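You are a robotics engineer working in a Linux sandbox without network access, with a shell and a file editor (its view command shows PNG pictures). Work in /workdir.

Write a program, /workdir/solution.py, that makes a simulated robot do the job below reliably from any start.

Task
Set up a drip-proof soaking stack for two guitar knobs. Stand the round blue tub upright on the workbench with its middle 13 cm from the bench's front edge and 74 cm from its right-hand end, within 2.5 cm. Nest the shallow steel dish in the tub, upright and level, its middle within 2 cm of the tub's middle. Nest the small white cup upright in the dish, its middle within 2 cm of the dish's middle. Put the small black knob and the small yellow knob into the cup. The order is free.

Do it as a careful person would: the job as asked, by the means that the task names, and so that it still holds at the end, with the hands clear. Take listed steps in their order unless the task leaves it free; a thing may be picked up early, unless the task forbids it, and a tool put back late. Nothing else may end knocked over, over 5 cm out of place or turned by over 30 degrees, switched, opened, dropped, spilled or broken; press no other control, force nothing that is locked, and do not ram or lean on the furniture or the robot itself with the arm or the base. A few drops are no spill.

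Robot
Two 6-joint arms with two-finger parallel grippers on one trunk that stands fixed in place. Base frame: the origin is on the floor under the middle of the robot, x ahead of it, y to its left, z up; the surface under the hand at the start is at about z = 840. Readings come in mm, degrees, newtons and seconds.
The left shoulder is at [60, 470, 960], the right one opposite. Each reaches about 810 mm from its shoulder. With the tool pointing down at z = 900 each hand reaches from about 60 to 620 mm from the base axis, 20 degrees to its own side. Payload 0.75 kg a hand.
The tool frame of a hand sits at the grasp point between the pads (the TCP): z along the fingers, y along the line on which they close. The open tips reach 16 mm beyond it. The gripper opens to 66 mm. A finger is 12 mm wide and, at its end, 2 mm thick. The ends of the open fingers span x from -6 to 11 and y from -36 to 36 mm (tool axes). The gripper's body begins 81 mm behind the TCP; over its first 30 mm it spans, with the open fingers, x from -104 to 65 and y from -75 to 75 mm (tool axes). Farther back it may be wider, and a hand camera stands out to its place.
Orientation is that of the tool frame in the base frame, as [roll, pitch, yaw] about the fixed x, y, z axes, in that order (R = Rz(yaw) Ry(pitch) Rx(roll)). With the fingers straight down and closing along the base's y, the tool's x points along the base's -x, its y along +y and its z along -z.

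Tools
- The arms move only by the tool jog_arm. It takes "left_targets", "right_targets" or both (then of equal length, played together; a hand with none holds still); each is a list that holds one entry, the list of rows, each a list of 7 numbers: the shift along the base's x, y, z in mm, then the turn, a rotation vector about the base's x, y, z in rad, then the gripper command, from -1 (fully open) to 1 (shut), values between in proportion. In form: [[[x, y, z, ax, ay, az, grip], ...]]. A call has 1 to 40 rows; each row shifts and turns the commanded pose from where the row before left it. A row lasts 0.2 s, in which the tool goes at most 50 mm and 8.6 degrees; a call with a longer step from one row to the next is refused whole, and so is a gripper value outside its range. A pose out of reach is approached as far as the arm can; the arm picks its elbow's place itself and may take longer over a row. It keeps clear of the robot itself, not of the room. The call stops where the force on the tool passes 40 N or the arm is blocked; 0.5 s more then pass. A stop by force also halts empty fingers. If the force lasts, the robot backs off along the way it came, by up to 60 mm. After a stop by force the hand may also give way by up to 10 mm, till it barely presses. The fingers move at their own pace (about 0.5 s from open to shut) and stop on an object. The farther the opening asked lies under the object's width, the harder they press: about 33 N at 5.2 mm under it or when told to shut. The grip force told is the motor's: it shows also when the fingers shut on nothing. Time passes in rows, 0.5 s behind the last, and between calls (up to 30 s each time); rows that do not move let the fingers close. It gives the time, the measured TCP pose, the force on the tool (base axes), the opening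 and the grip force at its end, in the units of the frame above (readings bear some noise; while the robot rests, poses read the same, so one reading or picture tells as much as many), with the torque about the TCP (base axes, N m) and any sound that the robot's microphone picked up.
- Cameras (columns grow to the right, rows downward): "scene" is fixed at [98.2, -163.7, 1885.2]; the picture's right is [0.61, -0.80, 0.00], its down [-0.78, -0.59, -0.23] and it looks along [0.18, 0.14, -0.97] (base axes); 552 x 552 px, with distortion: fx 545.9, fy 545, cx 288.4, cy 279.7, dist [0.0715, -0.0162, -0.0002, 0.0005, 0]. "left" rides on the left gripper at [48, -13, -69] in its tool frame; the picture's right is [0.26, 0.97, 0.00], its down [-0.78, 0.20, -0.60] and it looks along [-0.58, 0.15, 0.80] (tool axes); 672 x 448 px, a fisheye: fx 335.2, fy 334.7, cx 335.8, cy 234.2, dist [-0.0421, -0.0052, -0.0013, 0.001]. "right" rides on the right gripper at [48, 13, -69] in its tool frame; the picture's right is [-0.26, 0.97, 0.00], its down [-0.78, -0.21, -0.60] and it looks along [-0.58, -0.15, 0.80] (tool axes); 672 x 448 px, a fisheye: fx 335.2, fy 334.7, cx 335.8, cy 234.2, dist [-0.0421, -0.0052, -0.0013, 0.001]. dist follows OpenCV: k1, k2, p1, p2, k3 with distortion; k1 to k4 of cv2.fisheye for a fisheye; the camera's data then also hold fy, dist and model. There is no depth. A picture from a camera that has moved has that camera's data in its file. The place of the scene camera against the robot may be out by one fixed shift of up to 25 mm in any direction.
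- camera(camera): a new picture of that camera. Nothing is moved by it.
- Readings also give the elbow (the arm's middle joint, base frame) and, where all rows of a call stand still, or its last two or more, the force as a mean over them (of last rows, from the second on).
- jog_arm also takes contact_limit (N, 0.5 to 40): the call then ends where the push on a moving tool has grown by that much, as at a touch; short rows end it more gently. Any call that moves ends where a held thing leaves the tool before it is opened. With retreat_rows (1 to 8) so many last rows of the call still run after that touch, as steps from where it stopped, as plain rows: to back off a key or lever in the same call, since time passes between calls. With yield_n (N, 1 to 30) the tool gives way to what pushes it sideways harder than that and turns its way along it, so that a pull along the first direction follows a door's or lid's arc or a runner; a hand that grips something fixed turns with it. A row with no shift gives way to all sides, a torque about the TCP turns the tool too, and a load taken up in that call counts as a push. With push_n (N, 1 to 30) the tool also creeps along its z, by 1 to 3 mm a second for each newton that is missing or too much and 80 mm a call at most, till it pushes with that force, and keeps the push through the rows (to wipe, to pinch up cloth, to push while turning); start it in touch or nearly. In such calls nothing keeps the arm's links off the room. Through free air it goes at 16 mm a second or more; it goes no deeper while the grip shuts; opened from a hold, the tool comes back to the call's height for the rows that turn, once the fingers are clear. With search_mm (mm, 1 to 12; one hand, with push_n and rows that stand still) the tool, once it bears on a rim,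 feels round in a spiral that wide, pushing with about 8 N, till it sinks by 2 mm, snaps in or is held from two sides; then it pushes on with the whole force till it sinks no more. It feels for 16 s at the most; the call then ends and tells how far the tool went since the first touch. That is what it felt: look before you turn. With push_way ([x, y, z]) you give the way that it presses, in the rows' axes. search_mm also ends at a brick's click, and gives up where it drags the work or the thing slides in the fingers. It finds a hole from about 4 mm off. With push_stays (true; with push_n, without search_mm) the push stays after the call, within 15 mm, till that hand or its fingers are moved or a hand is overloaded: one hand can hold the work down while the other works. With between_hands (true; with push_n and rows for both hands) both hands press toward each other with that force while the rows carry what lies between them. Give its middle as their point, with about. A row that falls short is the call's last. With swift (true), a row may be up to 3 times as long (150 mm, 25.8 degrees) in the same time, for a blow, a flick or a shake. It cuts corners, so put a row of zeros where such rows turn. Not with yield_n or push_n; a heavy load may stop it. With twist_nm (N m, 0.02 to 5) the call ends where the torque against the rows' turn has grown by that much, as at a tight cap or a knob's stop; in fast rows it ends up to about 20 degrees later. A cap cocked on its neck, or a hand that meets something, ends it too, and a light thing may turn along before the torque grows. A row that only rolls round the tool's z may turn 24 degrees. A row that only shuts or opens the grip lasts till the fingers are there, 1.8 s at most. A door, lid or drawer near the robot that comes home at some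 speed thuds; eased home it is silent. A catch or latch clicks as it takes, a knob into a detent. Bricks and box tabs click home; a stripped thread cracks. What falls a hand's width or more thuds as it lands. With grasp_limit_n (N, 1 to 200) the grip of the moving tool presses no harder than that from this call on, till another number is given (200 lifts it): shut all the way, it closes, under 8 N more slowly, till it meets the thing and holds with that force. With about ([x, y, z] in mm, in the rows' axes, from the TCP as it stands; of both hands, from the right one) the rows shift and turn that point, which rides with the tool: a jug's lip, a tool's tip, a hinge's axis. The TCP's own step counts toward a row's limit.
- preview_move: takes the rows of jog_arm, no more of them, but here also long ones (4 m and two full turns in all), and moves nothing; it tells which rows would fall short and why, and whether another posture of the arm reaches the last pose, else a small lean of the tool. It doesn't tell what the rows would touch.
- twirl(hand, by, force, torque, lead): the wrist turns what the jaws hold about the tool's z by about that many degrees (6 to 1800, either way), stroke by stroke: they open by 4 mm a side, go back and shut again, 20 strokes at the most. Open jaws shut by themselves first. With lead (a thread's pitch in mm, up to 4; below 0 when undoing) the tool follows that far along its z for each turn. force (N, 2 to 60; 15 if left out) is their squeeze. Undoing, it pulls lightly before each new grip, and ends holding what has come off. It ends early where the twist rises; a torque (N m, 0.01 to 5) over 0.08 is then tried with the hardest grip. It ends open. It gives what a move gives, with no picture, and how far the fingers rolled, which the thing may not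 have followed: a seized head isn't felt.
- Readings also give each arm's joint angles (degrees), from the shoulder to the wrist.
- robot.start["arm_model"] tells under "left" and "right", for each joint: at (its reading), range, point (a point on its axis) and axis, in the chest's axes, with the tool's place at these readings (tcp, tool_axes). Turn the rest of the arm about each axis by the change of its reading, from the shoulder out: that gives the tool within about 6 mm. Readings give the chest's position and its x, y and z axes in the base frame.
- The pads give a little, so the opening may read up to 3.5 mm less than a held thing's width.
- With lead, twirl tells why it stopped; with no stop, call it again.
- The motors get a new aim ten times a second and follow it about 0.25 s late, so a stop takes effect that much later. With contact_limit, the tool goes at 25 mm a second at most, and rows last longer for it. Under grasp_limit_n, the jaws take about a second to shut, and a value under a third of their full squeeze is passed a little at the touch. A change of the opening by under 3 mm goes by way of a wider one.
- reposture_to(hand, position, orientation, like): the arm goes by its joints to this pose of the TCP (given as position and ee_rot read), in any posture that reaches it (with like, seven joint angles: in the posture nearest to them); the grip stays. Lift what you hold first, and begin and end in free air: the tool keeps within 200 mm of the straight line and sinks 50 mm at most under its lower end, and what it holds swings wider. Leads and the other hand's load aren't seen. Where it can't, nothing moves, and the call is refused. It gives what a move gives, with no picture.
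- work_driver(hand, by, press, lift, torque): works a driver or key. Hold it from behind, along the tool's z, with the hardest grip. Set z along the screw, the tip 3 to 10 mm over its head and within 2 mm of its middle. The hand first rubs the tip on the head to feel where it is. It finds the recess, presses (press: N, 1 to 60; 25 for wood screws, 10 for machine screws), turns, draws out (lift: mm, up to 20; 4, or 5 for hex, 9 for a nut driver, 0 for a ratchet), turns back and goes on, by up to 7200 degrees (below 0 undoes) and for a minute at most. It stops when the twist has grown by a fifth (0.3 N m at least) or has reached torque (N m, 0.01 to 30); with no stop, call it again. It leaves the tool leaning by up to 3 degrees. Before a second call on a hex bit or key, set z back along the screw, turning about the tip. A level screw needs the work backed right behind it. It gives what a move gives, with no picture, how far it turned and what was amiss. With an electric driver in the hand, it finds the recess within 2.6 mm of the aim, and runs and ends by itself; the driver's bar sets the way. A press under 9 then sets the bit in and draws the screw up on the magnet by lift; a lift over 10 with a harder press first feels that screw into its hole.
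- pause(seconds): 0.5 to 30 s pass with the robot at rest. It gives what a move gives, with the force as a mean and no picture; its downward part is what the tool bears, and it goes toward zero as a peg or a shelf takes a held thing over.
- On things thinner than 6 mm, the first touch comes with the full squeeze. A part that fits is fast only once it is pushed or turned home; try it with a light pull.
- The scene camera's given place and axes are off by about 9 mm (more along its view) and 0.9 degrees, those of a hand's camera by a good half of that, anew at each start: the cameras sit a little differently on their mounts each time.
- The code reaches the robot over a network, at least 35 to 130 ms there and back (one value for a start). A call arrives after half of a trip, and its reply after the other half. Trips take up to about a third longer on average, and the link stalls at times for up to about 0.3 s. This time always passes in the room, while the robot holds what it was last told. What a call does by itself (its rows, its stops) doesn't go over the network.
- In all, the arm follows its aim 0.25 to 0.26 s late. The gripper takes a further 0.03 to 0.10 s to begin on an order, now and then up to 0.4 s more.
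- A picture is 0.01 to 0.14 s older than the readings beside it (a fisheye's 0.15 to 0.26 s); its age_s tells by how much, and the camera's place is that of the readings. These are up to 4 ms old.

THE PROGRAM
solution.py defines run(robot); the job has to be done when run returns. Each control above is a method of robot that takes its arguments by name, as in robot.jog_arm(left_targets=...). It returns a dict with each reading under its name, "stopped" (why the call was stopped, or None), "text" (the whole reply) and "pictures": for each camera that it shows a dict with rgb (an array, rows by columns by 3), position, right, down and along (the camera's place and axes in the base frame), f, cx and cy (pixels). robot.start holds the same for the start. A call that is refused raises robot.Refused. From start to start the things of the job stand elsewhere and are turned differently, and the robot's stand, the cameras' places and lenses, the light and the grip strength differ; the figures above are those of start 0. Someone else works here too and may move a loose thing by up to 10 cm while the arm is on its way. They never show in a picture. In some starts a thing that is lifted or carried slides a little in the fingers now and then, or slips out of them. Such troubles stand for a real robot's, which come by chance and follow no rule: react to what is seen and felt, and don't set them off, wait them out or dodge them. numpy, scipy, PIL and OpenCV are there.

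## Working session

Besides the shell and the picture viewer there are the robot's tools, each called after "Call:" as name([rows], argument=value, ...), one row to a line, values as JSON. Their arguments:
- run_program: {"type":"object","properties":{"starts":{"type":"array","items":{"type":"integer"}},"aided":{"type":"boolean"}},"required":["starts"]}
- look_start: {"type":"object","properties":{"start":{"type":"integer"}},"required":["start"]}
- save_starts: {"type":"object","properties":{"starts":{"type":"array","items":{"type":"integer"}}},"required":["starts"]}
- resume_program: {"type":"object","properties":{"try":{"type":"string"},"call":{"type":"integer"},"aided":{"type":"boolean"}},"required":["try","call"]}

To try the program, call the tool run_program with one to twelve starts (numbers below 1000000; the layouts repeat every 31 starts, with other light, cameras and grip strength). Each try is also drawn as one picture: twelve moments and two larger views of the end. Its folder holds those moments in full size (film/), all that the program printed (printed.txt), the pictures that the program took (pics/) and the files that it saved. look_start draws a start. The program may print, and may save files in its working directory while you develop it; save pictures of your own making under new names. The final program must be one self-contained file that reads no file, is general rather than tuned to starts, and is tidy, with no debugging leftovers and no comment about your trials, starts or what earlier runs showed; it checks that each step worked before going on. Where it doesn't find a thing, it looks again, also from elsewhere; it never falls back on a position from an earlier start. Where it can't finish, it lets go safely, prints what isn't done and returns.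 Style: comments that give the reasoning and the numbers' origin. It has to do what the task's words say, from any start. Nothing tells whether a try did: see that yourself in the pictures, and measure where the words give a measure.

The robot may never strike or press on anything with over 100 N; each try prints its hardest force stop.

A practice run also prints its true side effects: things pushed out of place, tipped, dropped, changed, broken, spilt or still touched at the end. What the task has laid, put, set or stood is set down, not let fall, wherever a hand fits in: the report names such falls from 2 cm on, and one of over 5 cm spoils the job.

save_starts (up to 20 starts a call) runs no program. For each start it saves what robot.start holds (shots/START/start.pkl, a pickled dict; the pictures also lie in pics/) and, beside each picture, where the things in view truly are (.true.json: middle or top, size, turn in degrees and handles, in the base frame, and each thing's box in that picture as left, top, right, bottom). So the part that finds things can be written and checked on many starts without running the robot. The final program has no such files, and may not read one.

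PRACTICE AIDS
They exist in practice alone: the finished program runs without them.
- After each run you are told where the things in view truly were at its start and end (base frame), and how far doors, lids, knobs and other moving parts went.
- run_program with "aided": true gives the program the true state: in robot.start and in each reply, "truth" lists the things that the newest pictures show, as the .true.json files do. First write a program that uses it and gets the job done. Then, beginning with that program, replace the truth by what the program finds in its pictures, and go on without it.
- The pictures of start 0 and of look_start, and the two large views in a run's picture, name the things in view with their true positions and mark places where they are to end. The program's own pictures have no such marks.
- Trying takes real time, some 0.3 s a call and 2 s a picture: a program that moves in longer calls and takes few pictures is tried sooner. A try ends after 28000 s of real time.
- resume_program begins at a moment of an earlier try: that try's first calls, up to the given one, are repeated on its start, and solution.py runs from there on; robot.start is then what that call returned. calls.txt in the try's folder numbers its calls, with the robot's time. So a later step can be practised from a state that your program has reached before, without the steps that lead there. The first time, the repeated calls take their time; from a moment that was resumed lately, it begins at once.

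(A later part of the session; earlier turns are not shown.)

View /workdir/dev/m1.png

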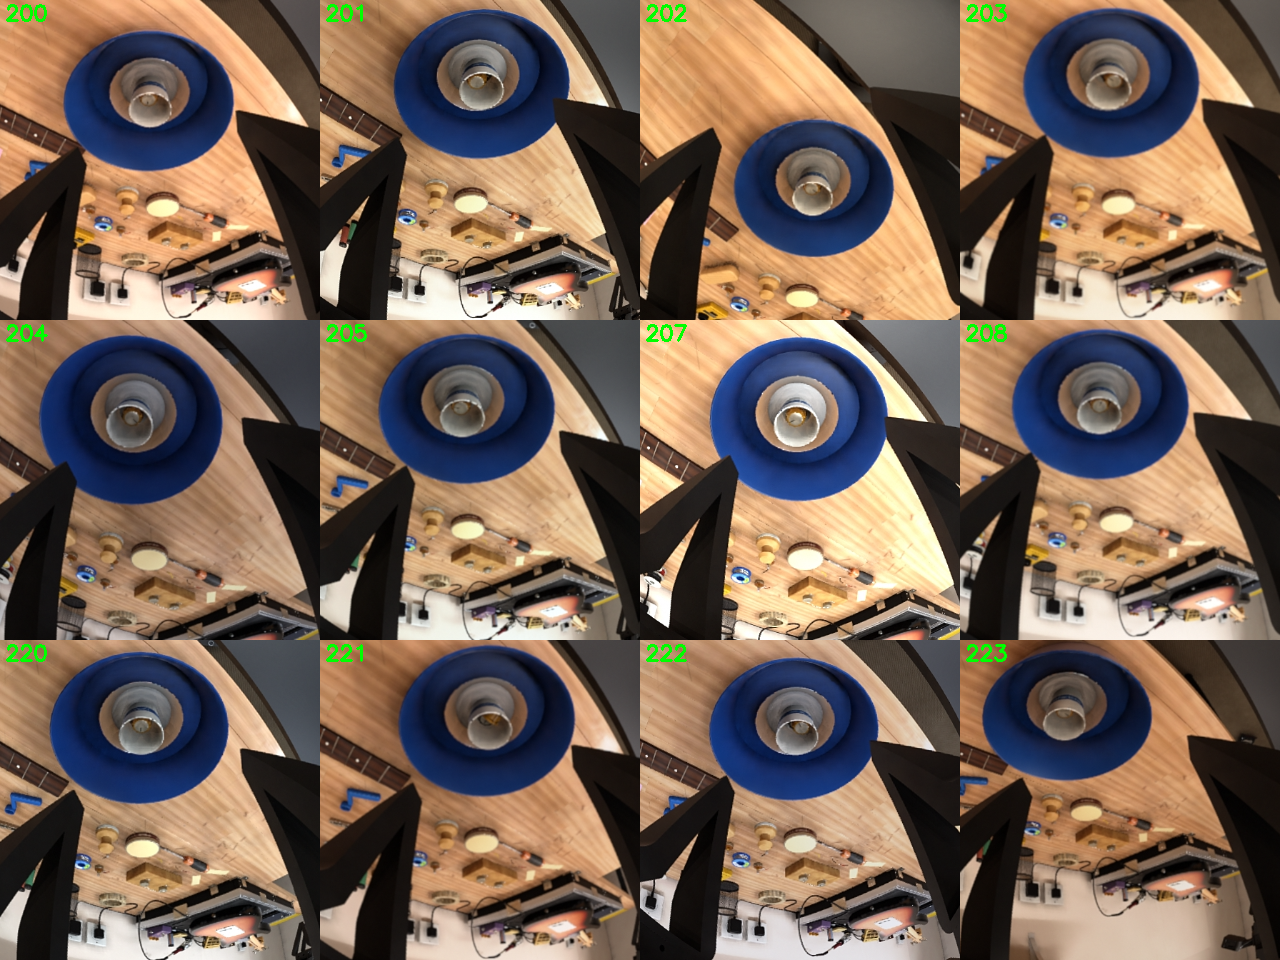

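Call:
run_program(starts=[310,311,312,317,318,319,320,321,322,323,330,333], aided=false)

```text
start 310: the program ran to its end; ended at 322 s after 126 calls; force stops 0; side effects: none; picture: runs/017_start310/film.png
truly, at the start (base frame, mm): plastic tub middle [367.0, 184.0, 875.0], turned 10.0 degrees; workbench front edge top [375.0, -20.0, 840.0], turned -90.0 degrees; steel parts dish middle [400.0, -209.0, 852.0], turned 90.0 degrees; floor tub top [367.0, 184.0, 844.0], turned 10.0 degrees; dosing cup middle [296.0, -217.0, 868.0], turned -165.0 degrees; parts dish top [400.0, -209.0, 844.0], turned 90.0 degrees; spare knob middle [395.0, -342.0, 846.0], turned 71.0 degrees; spare knob middle [360.0, -423.0, 846.0], turned -113.0 degrees; spare fretboard middle [570.0, -260.0, 843.0], turned -88.0 degrees; felt polishing pad middle [610.0, 100.0, 863.0], turned -90.0 degrees; polish tin middle [590.0, 180.0, 850.0], turned -90.0 degrees; fret file middle [638.0, -430.0, 845.0], turned -86.0 degrees; fret brush middle [665.0, 10.0, 857.0], turned -20.0 degrees; string winder middle [652.0, -79.0, 848.0], turned -65.0 degrees; used potentiometer middle [652.0, 133.0, 854.0], turned -60.0 degrees; job card middle [685.0, -240.0, 840.0]
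truly, at the end (base frame, mm): plastic tub middle [379.0, -19.0, 875.0], turned -1.0 degrees; workbench front edge top [375.0, -20.0, 840.0], turned -90.0 degrees; steel parts dish middle [376.0, -19.0, 856.0], turned 92.0 degrees; floor tub top [379.0, -19.0, 844.0], turned -1.0 degrees; dosing cup middle [376.0, -18.0, 876.0], turned -156.0 degrees; parts dish top [376.0, -19.0, 848.0], turned 92.0 degrees; spare knob middle [370.0, -20.0, 871.0], turned 102.0 degrees; spare knob middle [376.0, -16.0, 858.0], turned -66.0 degrees; masking tape scrap middle [570.0, 455.0, 841.0]; pliers middle [572.0, -600.0, 848.0], turned -100.0 degrees; cross screwdriver middle [570.0, 300.0, 852.0], turned -86.0 degrees; spare fretboard middle [570.0, -260.0, 843.0], turned -88.0 degrees; fret file middle [638.0, -430.0, 845.0], turned -86.0 degrees; masking tape scrap middle [645.0, 445.0, 841.0]; wire clipping middle [624.0, 271.0, 841.0], turned 70.0 degrees

start 311: the program ran to its end; ended at 324 s after 131 calls; force stops 0; side effects: none; picture: runs/017_start311/film.png
truly, at the start (base frame, mm): plastic tub middle [367.0, 304.0, 875.0], turned -77.0 degrees; workbench front edge top [325.0, -20.0, 840.0], turned -90.0 degrees; steel parts dish middle [364.0, -211.0, 852.0], turned 0.0 degrees; floor tub top [367.0, 304.0, 844.0], turned -77.0 degrees; dosing cup middle [248.0, -249.0, 868.0], turned 172.0 degrees; parts dish top [364.0, -211.0, 844.0], turned 0.0 degrees; spare knob middle [279.0, -191.0, 846.0], turned -28.0 degrees; spare knob middle [370.0, -370.0, 846.0], turned -74.0 degrees; spare fretboard middle [520.0, -260.0, 843.0], turned -88.0 degrees; felt polishing pad middle [560.0, 100.0, 863.0], turned -90.0 degrees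; polish tin middle [540.0, 180.0, 850.0], turned -90.0 degrees; string winder middle [602.0, -79.0, 848.0], turned -65.0 degrees; job card middle [635.0, -240.0, 840.0]; fret file middle [588.0, -430.0, 845.0], turned -86.0 degrees; fret brush middle [615.0, 10.0, 857.0], turned -20.0 degrees; used potentiometer middle [602.0, 133.0, 854.0], turned -60.0 degrees
truly, at the end (base frame, mm): plastic tub middle [336.0, -18.0, 875.0], turned -103.0 degrees; workbench front edge top [325.0, -20.0, 840.0], turned -90.0 degrees; steel parts dish middle [339.0, -21.0, 856.0], turned -6.0 degrees; floor tub top [336.0, -18.0, 844.0], turned -103.0 degrees; dosing cup middle [340.0, -21.0, 876.0], turned 180.0 degrees; parts dish top [339.0, -21.0, 848.0], turned -6.0 degrees; spare knob middle [337.0, -16.0, 871.0], turned -1.0 degrees; spare knob middle [342.0, -20.0, 858.0], turned -50.0 degrees; masking tape scrap middle [520.0, 455.0, 841.0]; pliers middle [522.0, -600.0, 848.0], turned -100.0 degrees; cross screwdriver middle [520.0, 300.0, 852.0], turned -86.0 degrees; fret file middle [588.0, -430.0, 845.0], turned -86.0 degrees; masking tape scrap middle [595.0, 445.0, 841.0]; spare fretboard middle [520.0, -260.0, 843.0], turned -88.0 degrees; wire clipping middle [574.0, 271.0, 841.0], turned 70.0 degrees; ground wire middle [647.0, 314.0, 886.0], turned to 3.9 degrees (shut 0.0, open 12.0)
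truly, parts that move: ground wire turns from 0 (shut) to 12 (open) degrees: 3.9 at the start, 3.9 to 3.9 on the way, 3.9 at the end; top tool cabinet drawer slides from 0 (shut) to 365 (open) mm: 0 at the start, 0 to 0 on the way, 0 at the end; second tool cabinet drawer slides from 0 (shut) to 365 (open) mm: 0 at the start, 0 to 0 on the way, 0 at the end

start 312: the program ran to its end; ended at 448 s after 171 calls; force stops 0; side effects: none; picture: runs/017_start312/film.png
truly, at the start (base frame, mm): plastic tub middle [362.0, 387.0, 875.0], turned -84.0 degrees; workbench front edge top [375.0, 30.0, 840.0], turned -90.0 degrees; steel parts dish middle [443.0, -177.0, 852.0], turned -123.0 degrees; floor tub top [362.0, 387.0, 844.0], turned -84.0 degrees; dosing cup middle [279.0, -256.0, 868.0], turned 79.0 degrees; parts dish top [443.0, -177.0, 844.0], turned -123.0 degrees; spare knob middle [416.0, -302.0, 846.0], turned 157.0 degrees; spare knob middle [310.0, -362.0, 846.0], turned -157.0 degrees; spare fretboard middle [570.0, -210.0, 843.0], turned -88.0 degrees; fret file middle [638.0, -380.0, 845.0], turned -86.0 degrees; felt polishing pad middle [610.0, 150.0, 863.0], turned -90.0 degrees; polish tin middle [590.0, 230.0, 850.0], turned -90.0 degrees; job card middle [685.0, -190.0, 840.0]; string winder middle [652.0, -29.0, 848.0], turned -65.0 degrees; rubber stamp middle [720.0, -320.0, 879.0], turned -90.0 degrees; fret brush middle [665.0, 60.0, 857.0], turned -20.0 degrees
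truly, at the end (base frame, mm): plastic tub middle [376.0, 30.0, 875.0], turned -144.0 degrees; workbench front edge top [375.0, 30.0, 840.0], turned -90.0 degrees; steel parts dish middle [381.0, 29.0, 856.0], turned -110.0 degrees; floor tub top [376.0, 30.0, 844.0], turned -144.0 degrees; dosing cup middle [382.0, 31.0, 876.0], turned 91.0 degrees; parts dish top [381.0, 29.0, 848.0], turned -110.0 degrees; spare knob middle [383.0, 33.0, 871.0], turned -170.0 degrees; pliers middle [572.0, -550.0, 848.0], turned -100.0 degrees; masking tape scrap middle [570.0, 505.0, 841.0]; cross screwdriver middle [570.0, 350.0, 852.0], turned -86.0 degrees; masking tape scrap middle [645.0, 495.0, 841.0]; fret file middle [638.0, -380.0, 845.0], turned -86.0 degrees; spare fretboard middle [570.0, -210.0, 843.0], turned -88.0 degrees; polish tin middle [590.0, 230.0, 850.0], turned -90.0 degrees; ground wire middle [697.0, 364.0, 886.0], turned to 3.9 degrees (shut 0.0, open 12.0); wiring jig middle [690.0, 365.0, 860.0], turned -90.0 degrees
truly, parts that move: ground wire turns from 0 (shut) to 12 (open) degrees: 3.9 at the start, 3.9 to 3.9 on the way, 3.9 at the end; second tool cabinet drawer slides from 0 (shut) to 365 (open) mm: 0 at the start, 0 to 0 on the way, 0 at the end
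looking again: the fingers closed on nothing where the tub was

start 317: the program ran to its end; ended at 366 s after 144 calls; force stops 0; side effects: none; picture: runs/017_start317/film.png
truly, at the start (base frame, mm): plastic tub middle [287.0, 221.0, 875.0], turned 178.0 degrees; workbench front edge top [325.0, -70.0, 840.0], turned -90.0 degrees; steel parts dish middle [385.0, -261.0, 852.0], turned 161.0 degrees; floor tub top [287.0, 221.0, 844.0], turned 178.0 degrees; dosing cup middle [232.0, -270.0, 868.0], turned -78.0 degrees; parts dish top [385.0, -261.0, 844.0], turned 161.0 degrees; spare knob middle [254.0, -495.0, 846.0], turned -158.0 degrees; spare knob middle [221.0, -448.0, 846.0], turned -94.0 degrees; masking tape scrap middle [520.0, 405.0, 841.0]; spare fretboard middle [520.0, -310.0, 843.0], turned -88.0 degrees; fret file middle [588.0, -480.0, 845.0], turned -86.0 degrees; masking tape scrap middle [595.0, 395.0, 841.0]; pliers middle [522.0, -650.0, 848.0], turned -100.0 degrees; cross screwdriver middle [520.0, 250.0, 852.0], turned -86.0 degrees; rubber stamp middle [670.0, -420.0, 879.0], turned -90.0 degrees; job card middle [635.0, -290.0, 840.0]
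truly, at the end (base frame, mm): plastic tub middle [326.0, -75.0, 875.0], turned 155.0 degrees; workbench front edge top [325.0, -70.0, 840.0], turned -90.0 degrees; steel parts dish middle [327.0, -75.0, 856.0], turned -175.0 degrees; floor tub top [326.0, -75.0, 844.0], turned 155.0 degrees; dosing cup middle [328.0, -75.0, 876.0], turned -72.0 degrees; parts dish top [327.0, -75.0, 848.0], turned -175.0 degrees; spare knob middle [327.0, -75.0, 871.0], turned -93.0 degrees; masking tape scrap middle [520.0, 405.0, 841.0]; spare fretboard middle [520.0, -310.0, 843.0], turned -88.0 degrees; pliers middle [522.0, -650.0, 848.0], turned -100.0 degrees; fret file middle [588.0, -480.0, 845.0], turned -86.0 degrees; cross screwdriver middle [520.0, 250.0, 852.0], turned -86.0 degrees; masking tape scrap middle [595.0, 395.0, 841.0]; rubber stamp middle [670.0, -420.0, 879.0], turned -90.0 degrees; ground wire middle [647.0, 264.0, 886.0], turned to 3.9 degrees (shut 0.0, open 12.0); job card middle [635.0, -290.0, 840.0]
truly, parts that move: ground wire turns from 0 (shut) to 12 (open) degrees: 3.9 at the start, 3.9 to 3.9 on the way, 3.9 at the end; top tool cabinet drawer slides from 0 (shut) to 365 (open) mm: 0 at the start, 0 to 0 on the way, 0 at the end; second tool cabinet drawer slides from 0 (shut) to 365 (open) mm: 0 at the start, 0 to 0 on the way, 0 at the end

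start 318: the program ran to its end; ended at 326 s after 130 calls; force stops 0; side effects: none; picture: runs/017_start318/film.png
truly, at the start (base frame, mm): plastic tub middle [330.0, 331.0, 875.0], turned 83.0 degrees; workbench front edge top [375.0, 30.0, 840.0], turned -90.0 degrees; steel parts dish middle [416.0, -212.0, 852.0], turned 34.0 degrees; floor tub top [330.0, 331.0, 844.0], turned 83.0 degrees; dosing cup middle [297.0, -198.0, 868.0], turned 2.0 degrees; parts dish top [416.0, -212.0, 844.0], turned 34.0 degrees; spare knob middle [395.0, -320.0, 846.0], turned -97.0 degrees; spare knob middle [264.0, -317.0, 846.0], turned 86.0 degrees; spare fretboard middle [570.0, -210.0, 843.0], turned -88.0 degrees; felt polishing pad middle [610.0, 150.0, 863.0], turned -90.0 degrees; polish tin middle [590.0, 230.0, 850.0], turned -90.0 degrees
truly, at the end (base frame, mm): plastic tub middle [384.0, 36.0, 875.0], turned 82.0 degrees; workbench front edge top [375.0, 30.0, 840.0], turned -90.0 degrees; steel parts dish middle [385.0, 33.0, 856.0], turned 49.0 degrees; floor tub top [384.0, 36.0, 844.0], turned 82.0 degrees; dosing cup middle [386.0, 34.0, 876.0], turned 10.0 degrees; parts dish top [385.0, 33.0, 848.0], turned 49.0 degrees; spare knob middle [386.0, 34.0, 871.0], turned -60.0 degrees; masking tape scrap middle [570.0, 505.0, 841.0]; pliers middle [572.0, -550.0, 848.0], turned -100.0 degrees; cross screwdriver middle [570.0, 350.0, 852.0], turned -86.0 degrees; masking tape scrap middle [645.0, 495.0, 841.0]; fret file middle [638.0, -380.0, 845.0], turned -86.0 degrees; spare fretboard middle [570.0, -210.0, 843.0], turned -88.0 degrees; polish tin middle [590.0, 230.0, 850.0], turned -90.0 degrees; ground wire middle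 [697.0, 364.0, 886.0], turned to 3.9 degrees (shut 0.0, open 12.0); wiring jig middle [690.0, 365.0, 860.0], turned -90.0 degrees
truly, parts that move: ground wire turns from 0 (shut) to 12 (open) degrees: 3.9 at the start, 3.9 to 3.9 on the way, 3.9 at the end; top tool cabinet drawer slides from 0 (shut) to 365 (open) mm: 0 at the start, 0 to 0 on the way, 0 at the end; second tool cabinet drawer slides from 0 (shut) to 365 (open) mm: 0 at the start, 0 to 0 on the way, 0 at the end
looking again: the yellow knob has been moved

start 319: the program ran to its end; ended at 367 s after 142 calls; force stops 0; side effects: none; picture: runs/017_start319/film.png
truly, at the start (base frame, mm): plastic tub middle [362.0, 134.0, 875.0], turned 8.0 degrees; workbench front edge top [325.0, -70.0, 840.0], turned -90.0 degrees; steel parts dish middle [399.0, -281.0, 852.0], turned 178.0 degrees; floor tub top [362.0, 134.0, 844.0], turned 8.0 degrees; dosing cup middle [280.0, -286.0, 868.0], turned -12.0 degrees; parts dish top [399.0, -281.0, 844.0], turned 178.0 degrees; spare knob middle [222.0, -277.0, 846.0], turned 56.0 degrees; spare knob middle [347.0, -362.0, 846.0], turned -126.0 degrees; masking tape scrap middle [520.0, 405.0, 841.0]; spare fretboard middle [520.0, -310.0, 843.0], turned -88.0 degrees; cross screwdriver middle [520.0, 250.0, 852.0], turned -86.0 degrees; masking tape scrap middle [595.0, 395.0, 841.0]; wire clipping middle [574.0, 320.0, 841.0], turned -70.0 degrees
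truly, at the end (base frame, mm): plastic tub middle [324.0, -70.0, 875.0], turned 0.0 degrees; workbench front edge top [325.0, -70.0, 840.0], turned -90.0 degrees; steel parts dish middle [324.0, -73.0, 856.0], turned -176.0 degrees; floor tub top [324.0, -70.0, 844.0], turned 0.0 degrees; dosing cup middle [325.0, -72.0, 876.0], turned 5.0 degrees; parts dish top [324.0, -73.0, 848.0], turned -176.0 degrees; spare knob middle [324.0, -72.0, 871.0], turned 123.0 degrees; spare knob middle [325.0, -71.0, 858.0], turned -90.0 degrees; masking tape scrap middle [520.0, 405.0, 841.0]; spare fretboard middle [520.0, -310.0, 843.0], turned -88.0 degrees; pliers middle [522.0, -650.0, 848.0], turned -100.0 degrees; fret file middle [588.0, -480.0, 845.0], turned -86.0 degrees; masking tape scrap middle [595.0, 395.0, 841.0]; cross screwdriver middle [520.0, 250.0, 852.0], turned -86.0 degrees; wire clipping middle [569.0, 274.0, 841.0], turned -115.0 degrees; rubber stamp middle [670.0, -420.0, 879.0], turned -90.0 degrees
truly, parts that move: ground wire turns from 0 (shut) to 12 (open) degrees: 3.9 at the start, 3.9 to 3.9 on the way, 3.9 at the end; top tool cabinet drawer slides from 0 (shut) to 365 (open) mm: 0 at the start, 0 to 0 on the way, 0 at the end; second tool cabinet drawer slides from 0 (shut) to 365 (open) mm: 0 at the start, 0 to 0 on the way, 0 at the end

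start 320: the program ran to its end; ended at 313 s after 126 calls; force stops 0; side effects: none; picture: runs/017_start320/film.png
truly, at the start (base frame, mm): plastic tub middle [385.0, 196.0, 875.0], turned 179.0 degrees; workbench front edge top [325.0, -20.0, 840.0], turned -90.0 degrees; steel parts dish middle [408.0, -200.0, 852.0], turned -168.0 degrees; floor tub top [385.0, 196.0, 844.0], turned 179.0 degrees; dosing cup middle [271.0, -318.0, 868.0], turned -109.0 degrees; parts dish top [408.0, -200.0, 844.0], turned -168.0 degrees; spare knob middle [445.0, -372.0, 846.0], turned 15.0 degrees; spare knob middle [248.0, -410.0, 846.0], turned -30.0 degrees; masking tape scrap middle [520.0, 455.0, 841.0]; spare fretboard middle [520.0, -260.0, 843.0], turned -88.0 degrees; cross screwdriver middle [520.0, 300.0, 852.0], turned -86.0 degrees; wire clipping middle [574.0, 370.0, 841.0], turned -70.0 degrees; masking tape scrap middle [595.0, 445.0, 841.0]; fret file middle [588.0, -430.0, 845.0], turned -86.0 degrees
truly, at the end (base frame, mm): plastic tub middle [322.0, -20.0, 875.0], turned 157.0 degrees; workbench front edge top [325.0, -20.0, 840.0], turned -90.0 degrees; steel parts dish middle [323.0, -22.0, 856.0], turned -147.0 degrees; floor tub top [322.0, -20.0, 844.0], turned 157.0 degrees; dosing cup middle [324.0, -22.0, 876.0], turned -86.0 degrees; parts dish top [323.0, -22.0, 848.0], turned -147.0 degrees; spare knob middle [321.0, -18.0, 871.0], turned 61.0 degrees; spare knob middle [319.0, -22.0, 858.0], turned 15.0 degrees; masking tape scrap middle [520.0, 455.0, 841.0]; pliers middle [522.0, -600.0, 848.0], turned -100.0 degrees; cross screwdriver middle [520.0, 300.0, 852.0], turned -86.0 degrees; fret file middle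 [588.0, -430.0, 845.0], turned -86.0 degrees; wire clipping middle [574.0, 370.0, 841.0], turned -70.0 degrees; masking tape scrap middle [595.0, 445.0, 841.0]; spare fretboard middle [520.0, -260.0, 843.0], turned -88.0 degrees; wire clipping middle [574.0, 271.0, 841.0], turned 70.0 degrees
truly, parts that move: cleaner start button slides from 0 (shut) to 2 (open) mm: -0 at the start, -0 to -0 on the way, -0 at the end; ground wire turns from 0 (shut) to 12 (open) degrees: 3.9 at the start, 3.9 to 3.9 on the way, 3.9 at the end

start 321: the program ran to its end; ended at 418 s after 166 calls; force stops 0; side effects: none; picture: runs/017_start321/film.png
truly, at the start (base frame, mm): plastic tub middle [299.0, 268.0, 875.0], turned 9.0 degrees; workbench front edge top [325.0, -20.0, 840.0], turned -90.0 degrees; steel parts dish middle [399.0, -299.0, 852.0], turned 10.0 degrees; floor tub top [299.0, 268.0, 844.0], turned 9.0 degrees; dosing cup middle [272.0, -223.0, 868.0], turned 119.0 degrees; parts dish top [399.0, -299.0, 844.0], turned 10.0 degrees; spare knob middle [379.0, -397.0, 846.0], turned -75.0 degrees; spare knob middle [233.0, -364.0, 846.0], turned -14.0 degrees; masking tape scrap middle [520.0, 455.0, 841.0]; spare fretboard middle [520.0, -260.0, 843.0], turned -88.0 degrees; cross screwdriver middle [520.0, 300.0, 852.0], turned -86.0 degrees; masking tape scrap middle [595.0, 445.0, 841.0]; fret file middle [588.0, -430.0, 845.0], turned -86.0 degrees; rubber stamp middle [670.0, -370.0, 879.0], turned -90.0 degrees; wiring jig middle [640.0, 315.0, 860.0], turned -90.0 degrees; job card middle [635.0, -240.0, 840.0]
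truly, at the end (base frame, mm): plastic tub middle [316.0, -26.0, 875.0], turned -22.0 degrees; workbench front edge top [325.0, -20.0, 840.0], turned -90.0 degrees; steel parts dish middle [313.0, -25.0, 856.0], turned 49.0 degrees; floor tub top [316.0, -26.0, 844.0], turned -22.0 degrees; dosing cup middle [314.0, -25.0, 876.0], turned 131.0 degrees; parts dish top [313.0, -25.0, 848.0], turned 49.0 degrees; spare knob middle [318.0, -25.0, 871.0], turned -45.0 degrees; masking tape scrap middle [520.0, 455.0, 841.0]; pliers middle [522.0, -600.0, 848.0], turned -100.0 degrees; cross screwdriver middle [520.0, 300.0, 852.0], turned -86.0 degrees; fret file middle [588.0, -430.0, 845.0], turned -86.0 degrees; masking tape scrap middle [595.0, 445.0, 841.0]; spare fretboard middle [520.0, -260.0, 843.0], turned -88.0 degrees; rubber stamp middle [670.0, -370.0, 879.0], turned -90.0 degrees; wiring jig middle [640.0, 315.0, 860.0], turned -90.0 degrees; ink pad middle [700.0, -490.0, 848.0], turned -90.0 degrees
truly, parts that move: ground wire turns from 0 (shut) to 12 (open) degrees: 3.9 at the start, 3.9 to 3.9 on the way, 3.9 at the end; top tool cabinet drawer slides from 0 (shut) to 365 (open) mm: 0 at the start, 0 to 0 on the way, 0 at the end
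looking again: the fingers closed on nothing where the tub was

start 322: the program ran to its end; ended at 323 s after 131 calls; force stops 0; side effects: none; picture: runs/017_start322/film.png
truly, at the start (base frame, mm): plastic tub middle [346.0, 245.0, 875.0], turned -166.0 degrees; workbench front edge top [325.0, -20.0, 840.0], turned -90.0 degrees; steel parts dish middle [390.0, -229.0, 852.0], turned 122.0 degrees; floor tub top [346.0, 245.0, 844.0], turned -166.0 degrees; dosing cup middle [276.0, -228.0, 868.0], turned 100.0 degrees; parts dish top [390.0, -229.0, 844.0], turned 122.0 degrees; spare knob middle [350.0, -419.0, 846.0], turned -140.0 degrees; spare knob middle [237.0, -323.0, 846.0], turned 168.0 degrees; masking tape scrap middle [520.0, 455.0, 841.0]; cross screwdriver middle [520.0, 300.0, 852.0], turned -86.0 degrees; masking tape scrap middle [595.0, 445.0, 841.0]; spare fretboard middle [520.0, -260.0, 843.0], turned -88.0 degrees; wire clipping middle [574.0, 271.0, 841.0], turned 70.0 degrees; wiring jig middle [640.0, 315.0, 860.0], turned -90.0 degrees; fret file middle [588.0, -430.0, 845.0], turned -86.0 degrees; polish tin middle [540.0, 180.0, 850.0], turned -90.0 degrees
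truly, at the end (base frame, mm): plastic tub middle [331.0, -20.0, 875.0], turned 174.0 degrees; workbench front edge top [325.0, -20.0, 840.0], turned -90.0 degrees; steel parts dish middle [330.0, -21.0, 856.0], turned 150.0 degrees; floor tub top [331.0, -20.0, 844.0], turned 174.0 degrees; dosing cup middle [332.0, -20.0, 876.0], turned 111.0 degrees; parts dish top [330.0, -21.0, 848.0], turned 150.0 degrees; spare knob middle [333.0, -26.0, 871.0], turned -125.0 degrees; spare knob middle [331.0, -19.0, 858.0], turned -178.0 degrees; masking tape scrap middle [520.0, 455.0, 841.0]; pliers middle [522.0, -600.0, 848.0], turned -100.0 degrees; cross screwdriver middle [520.0, 300.0, 852.0], turned -86.0 degrees; fret file middle [588.0, -430.0, 845.0], turned -86.0 degrees; masking tape scrap middle [595.0, 445.0, 841.0]; spare fretboard middle [520.0, -260.0, 843.0], turned -88.0 degrees; wiring jig middle [640.0, 315.0, 860.0], turned -90.0 degrees; rubber stamp middle [670.0, -370.0, 879.0], turned -90.0 degrees
truly, parts that move: ground wire turns from 0 (shut) to 12 (open) degrees: 3.9 at the start, 3.9 to 3.9 on the way, 3.9 at the end; top tool cabinet drawer slides from 0 (shut) to 365 (open) mm: 0 at the start, 0 to 0 on the way, 0 at the end; second tool cabinet drawer slides from 0 (shut) to 365 (open) mm: 0 at the start, 0 to 0 on the way, 0 at the end

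start 323: the program ran to its end; ended at 322 s after 133 calls; force stops 0; side effects: none; picture: runs/017_start323/film.png
truly, at the start (base frame, mm): plastic tub middle [315.0, 261.0, 875.0], turned 176.0 degrees; workbench front edge top [325.0, 30.0, 840.0], turned -90.0 degrees; steel parts dish middle [384.0, -154.0, 852.0], turned 95.0 degrees; floor tub top [315.0, 261.0, 844.0], turned 176.0 degrees; dosing cup middle [246.0, -290.0, 868.0], turned 105.0 degrees; parts dish top [384.0, -154.0, 844.0], turned 95.0 degrees; spare knob middle [225.0, -375.0, 846.0], turned 90.0 degrees; spare knob middle [320.0, -239.0, 846.0], turned 122.0 degrees; spare fretboard middle [520.0, -210.0, 843.0], turned -88.0 degrees; felt polishing pad middle [560.0, 150.0, 863.0], turned -90.0 degrees; polish tin middle [540.0, 230.0, 850.0], turned -90.0 degrees; string winder middle [602.0, -29.0, 848.0], turned -65.0 degrees; fret brush middle [615.0, 60.0, 857.0], turned -20.0 degrees; fret file middle [588.0, -380.0, 845.0], turned -86.0 degrees; used potentiometer middle [602.0, 183.0, 854.0], turned -60.0 degrees; pliers middle [522.0, -550.0, 848.0], turned -100.0 degrees
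truly, at the end (base frame, mm): plastic tub middle [329.0, 27.0, 875.0], turned 159.0 degrees; workbench front edge top [325.0, 30.0, 840.0], turned -90.0 degrees; steel parts dish middle [328.0, 26.0, 856.0], turned 113.0 degrees; floor tub top [329.0, 27.0, 844.0], turned 159.0 degrees; dosing cup middle [328.0, 26.0, 876.0], turned 122.0 degrees; parts dish top [328.0, 26.0, 848.0], turned 113.0 degrees; spare knob middle [334.0, 26.0, 871.0], turned 124.0 degrees; spare knob middle [327.0, 24.0, 858.0], turned 140.0 degrees; pliers middle [522.0, -550.0, 848.0], turned -100.0 degrees; masking tape scrap middle [520.0, 505.0, 841.0]; cross screwdriver middle [520.0, 350.0, 852.0], turned -86.0 degrees; masking tape scrap middle [595.0, 495.0, 841.0]; fret file middle [588.0, -380.0, 845.0], turned -86.0 degrees; spare fretboard middle [520.0, -210.0, 843.0], turned -88.0 degrees; polish tin middle [540.0, 230.0, 850.0], turned -90.0 degrees; wiring jig middle [640.0, 365.0, 860.0], turned -90.0 degrees
truly, parts that move: ground wire turns from 0 (shut) to 12 (open) degrees: 3.9 at the start, 3.9 to 3.9 on the way, 3.9 at the end; top tool cabinet drawer slides from 0 (shut) to 365 (open) mm: 0 at the start, 0 to 0 on the way, 0 at the end; second tool cabinet drawer slides from 0 (shut) to 365 (open) mm: 0 at the start, 0 to 0 on the way, 0 at the end

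start 330: the program ran to its end; ended at 358 s after 145 calls; force stops 0; side effects: none; picture: runs/017_start330/film.png
truly, at the start (base frame, mm): plastic tub middle [332.0, 125.0, 875.0], turned 79.0 degrees; workbench front edge top [325.0, -20.0, 840.0], turned -90.0 degrees; steel parts dish middle [393.0, -226.0, 852.0], turned 25.0 degrees; floor tub top [332.0, 125.0, 844.0], turned 79.0 degrees; dosing cup middle [241.0, -245.0, 868.0], turned -134.0 degrees; parts dish top [393.0, -226.0, 844.0], turned 25.0 degrees; spare knob middle [317.0, -412.0, 846.0], turned 26.0 degrees; spare knob middle [212.0, -313.0, 846.0], turned 87.0 degrees; masking tape scrap middle [520.0, 455.0, 841.0]; cross screwdriver middle [520.0, 300.0, 852.0], turned -86.0 degrees; masking tape scrap middle [595.0, 445.0, 841.0]; pliers middle [522.0, -600.0, 848.0], turned -100.0 degrees; fret file middle [588.0, -430.0, 845.0], turned -86.0 degrees; spare fretboard middle [520.0, -260.0, 843.0], turned -88.0 degrees; wiring jig middle [640.0, 315.0, 860.0], turned -90.0 degrees; rubber stamp middle [670.0, -370.0, 879.0], turned -90.0 degrees
truly, at the end (base frame, mm): plastic tub middle [322.0, -20.0, 875.0], turned 79.0 degrees; workbench front edge top [325.0, -20.0, 840.0], turned -90.0 degrees; steel parts dish middle [322.0, -22.0, 856.0], turned 47.0 degrees; floor tub top [322.0, -20.0, 844.0], turned 79.0 degrees; dosing cup middle [321.0, -23.0, 876.0], turned -126.0 degrees; parts dish top [322.0, -22.0, 848.0], turned 47.0 degrees; spare knob middle [323.0, -22.0, 871.0], turned 74.0 degrees; masking tape scrap middle [520.0, 455.0, 841.0]; pliers middle [522.0, -600.0, 848.0], turned -100.0 degrees; cross screwdriver middle [520.0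, 300.0, 852.0], turned -86.0 degrees; fret file middle [588.0, -430.0, 845.0], turned -86.0 degrees; masking tape scrap middle [595.0, 445.0, 841.0]; spare fretboard middle [520.0, -260.0, 843.0], turned -88.0 degrees; wiring jig middle [640.0, 315.0, 860.0], turned -90.0 degrees; rubber stamp middle [670.0, -370.0, 879.0], turned -90.0 degrees; polish tin middle [540.0, 180.0, 850.0], turned -90.0 degrees
truly, parts that move: ground wire turns from 0 (shut) to 12 (open) degrees: 3.9 at the start, 3.9 to 3.9 on the way, 3.9 at the end; top tool cabinet drawer slides from 0 (shut) to 365 (open) mm: 0 at the start, 0 to 0 on the way, 0 at the end; second tool cabinet drawer slides from 0 (shut) to 365 (open) mm: 0 at the start, 0 to 0 on the way, 0 at the end

start 333: the program ran to its end; ended at 367 s after 148 calls; force stops 0; side effects: none; picture: runs/017_start333/film.png
truly, at the start (base frame, mm): plastic tub middle [395.0, 162.0, 875.0], turned -73.0 degrees; workbench front edge top [375.0, -20.0, 840.0], turned -90.0 degrees; steel parts dish middle [425.0, -220.0, 852.0], turned -90.0 degrees; floor tub top [395.0, 162.0, 844.0], turned -73.0 degrees; dosing cup middle [330.0, -202.0, 868.0], turned 168.0 degrees; parts dish top [425.0, -220.0, 844.0], turned -90.0 degrees; spare knob middle [264.0, -257.0, 846.0], turned 110.0 degrees; spare knob middle [434.0, -327.0, 846.0], turned 94.0 degrees; spare fretboard middle [570.0, -260.0, 843.0], turned -88.0 degrees; felt polishing pad middle [610.0, 100.0, 863.0], turned -90.0 degrees; polish tin middle [590.0, 180.0, 850.0], turned -90.0 degrees; fret brush middle [665.0, 10.0, 857.0], turned -20.0 degrees; fret file middle [638.0, -430.0, 845.0], turned -86.0 degrees; used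 potentiometer middle [652.0, 133.0, 854.0], turned -60.0 degrees; string winder middle [652.0, -79.0, 848.0], turned -65.0 degrees
truly, at the end (base frame, mm): plastic tub middle [373.0, -21.0, 875.0], turned -96.0 degrees; workbench front edge top [375.0, -20.0, 840.0], turned -90.0 degrees; steel parts dish middle [374.0, -25.0, 856.0], turned -60.0 degrees; floor tub top [373.0, -21.0, 844.0], turned -96.0 degrees; dosing cup middle [375.0, -26.0, 876.0], turned 179.0 degrees; parts dish top [374.0, -25.0, 848.0], turned -60.0 degrees; spare knob middle [368.0, -28.0, 871.0], turned 107.0 degrees; spare knob middle [374.0, -28.0, 858.0], turned 129.0 degrees; masking tape scrap middle [570.0, 455.0, 841.0]; pliers middle [572.0, -600.0, 848.0], turned -100.0 degrees; cross screwdriver middle [570.0, 300.0, 852.0], turned -86.0 degrees; spare fretboard middle [570.0, -260.0, 843.0], turned -88.0 degrees; fret file middle [638.0, -430.0, 845.0], turned -86.0 degrees; masking tape scrap middle [645.0, 445.0, 841.0]; wire clipping middle [619.0, 324.0, 841.0], turned -115.0 degrees; wire clipping middle [624.0, 271.0, 841.0], turned 70.0 degrees
truly, parts that move: cleaner start button slides from 0 (shut) to 2 (open) mm: -0 at the start, -0 to -0 on the way, -0 at the end; top tool cabinet drawer slides from 0 (shut) to 365 (open) mm: 0 at the start, 0 to 0 on the way, 0 at the end; second tool cabinet drawer slides from 0 (shut) to 365 (open) mm: 0 at the start, 0 to 0 on the way, 0 at the end
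```

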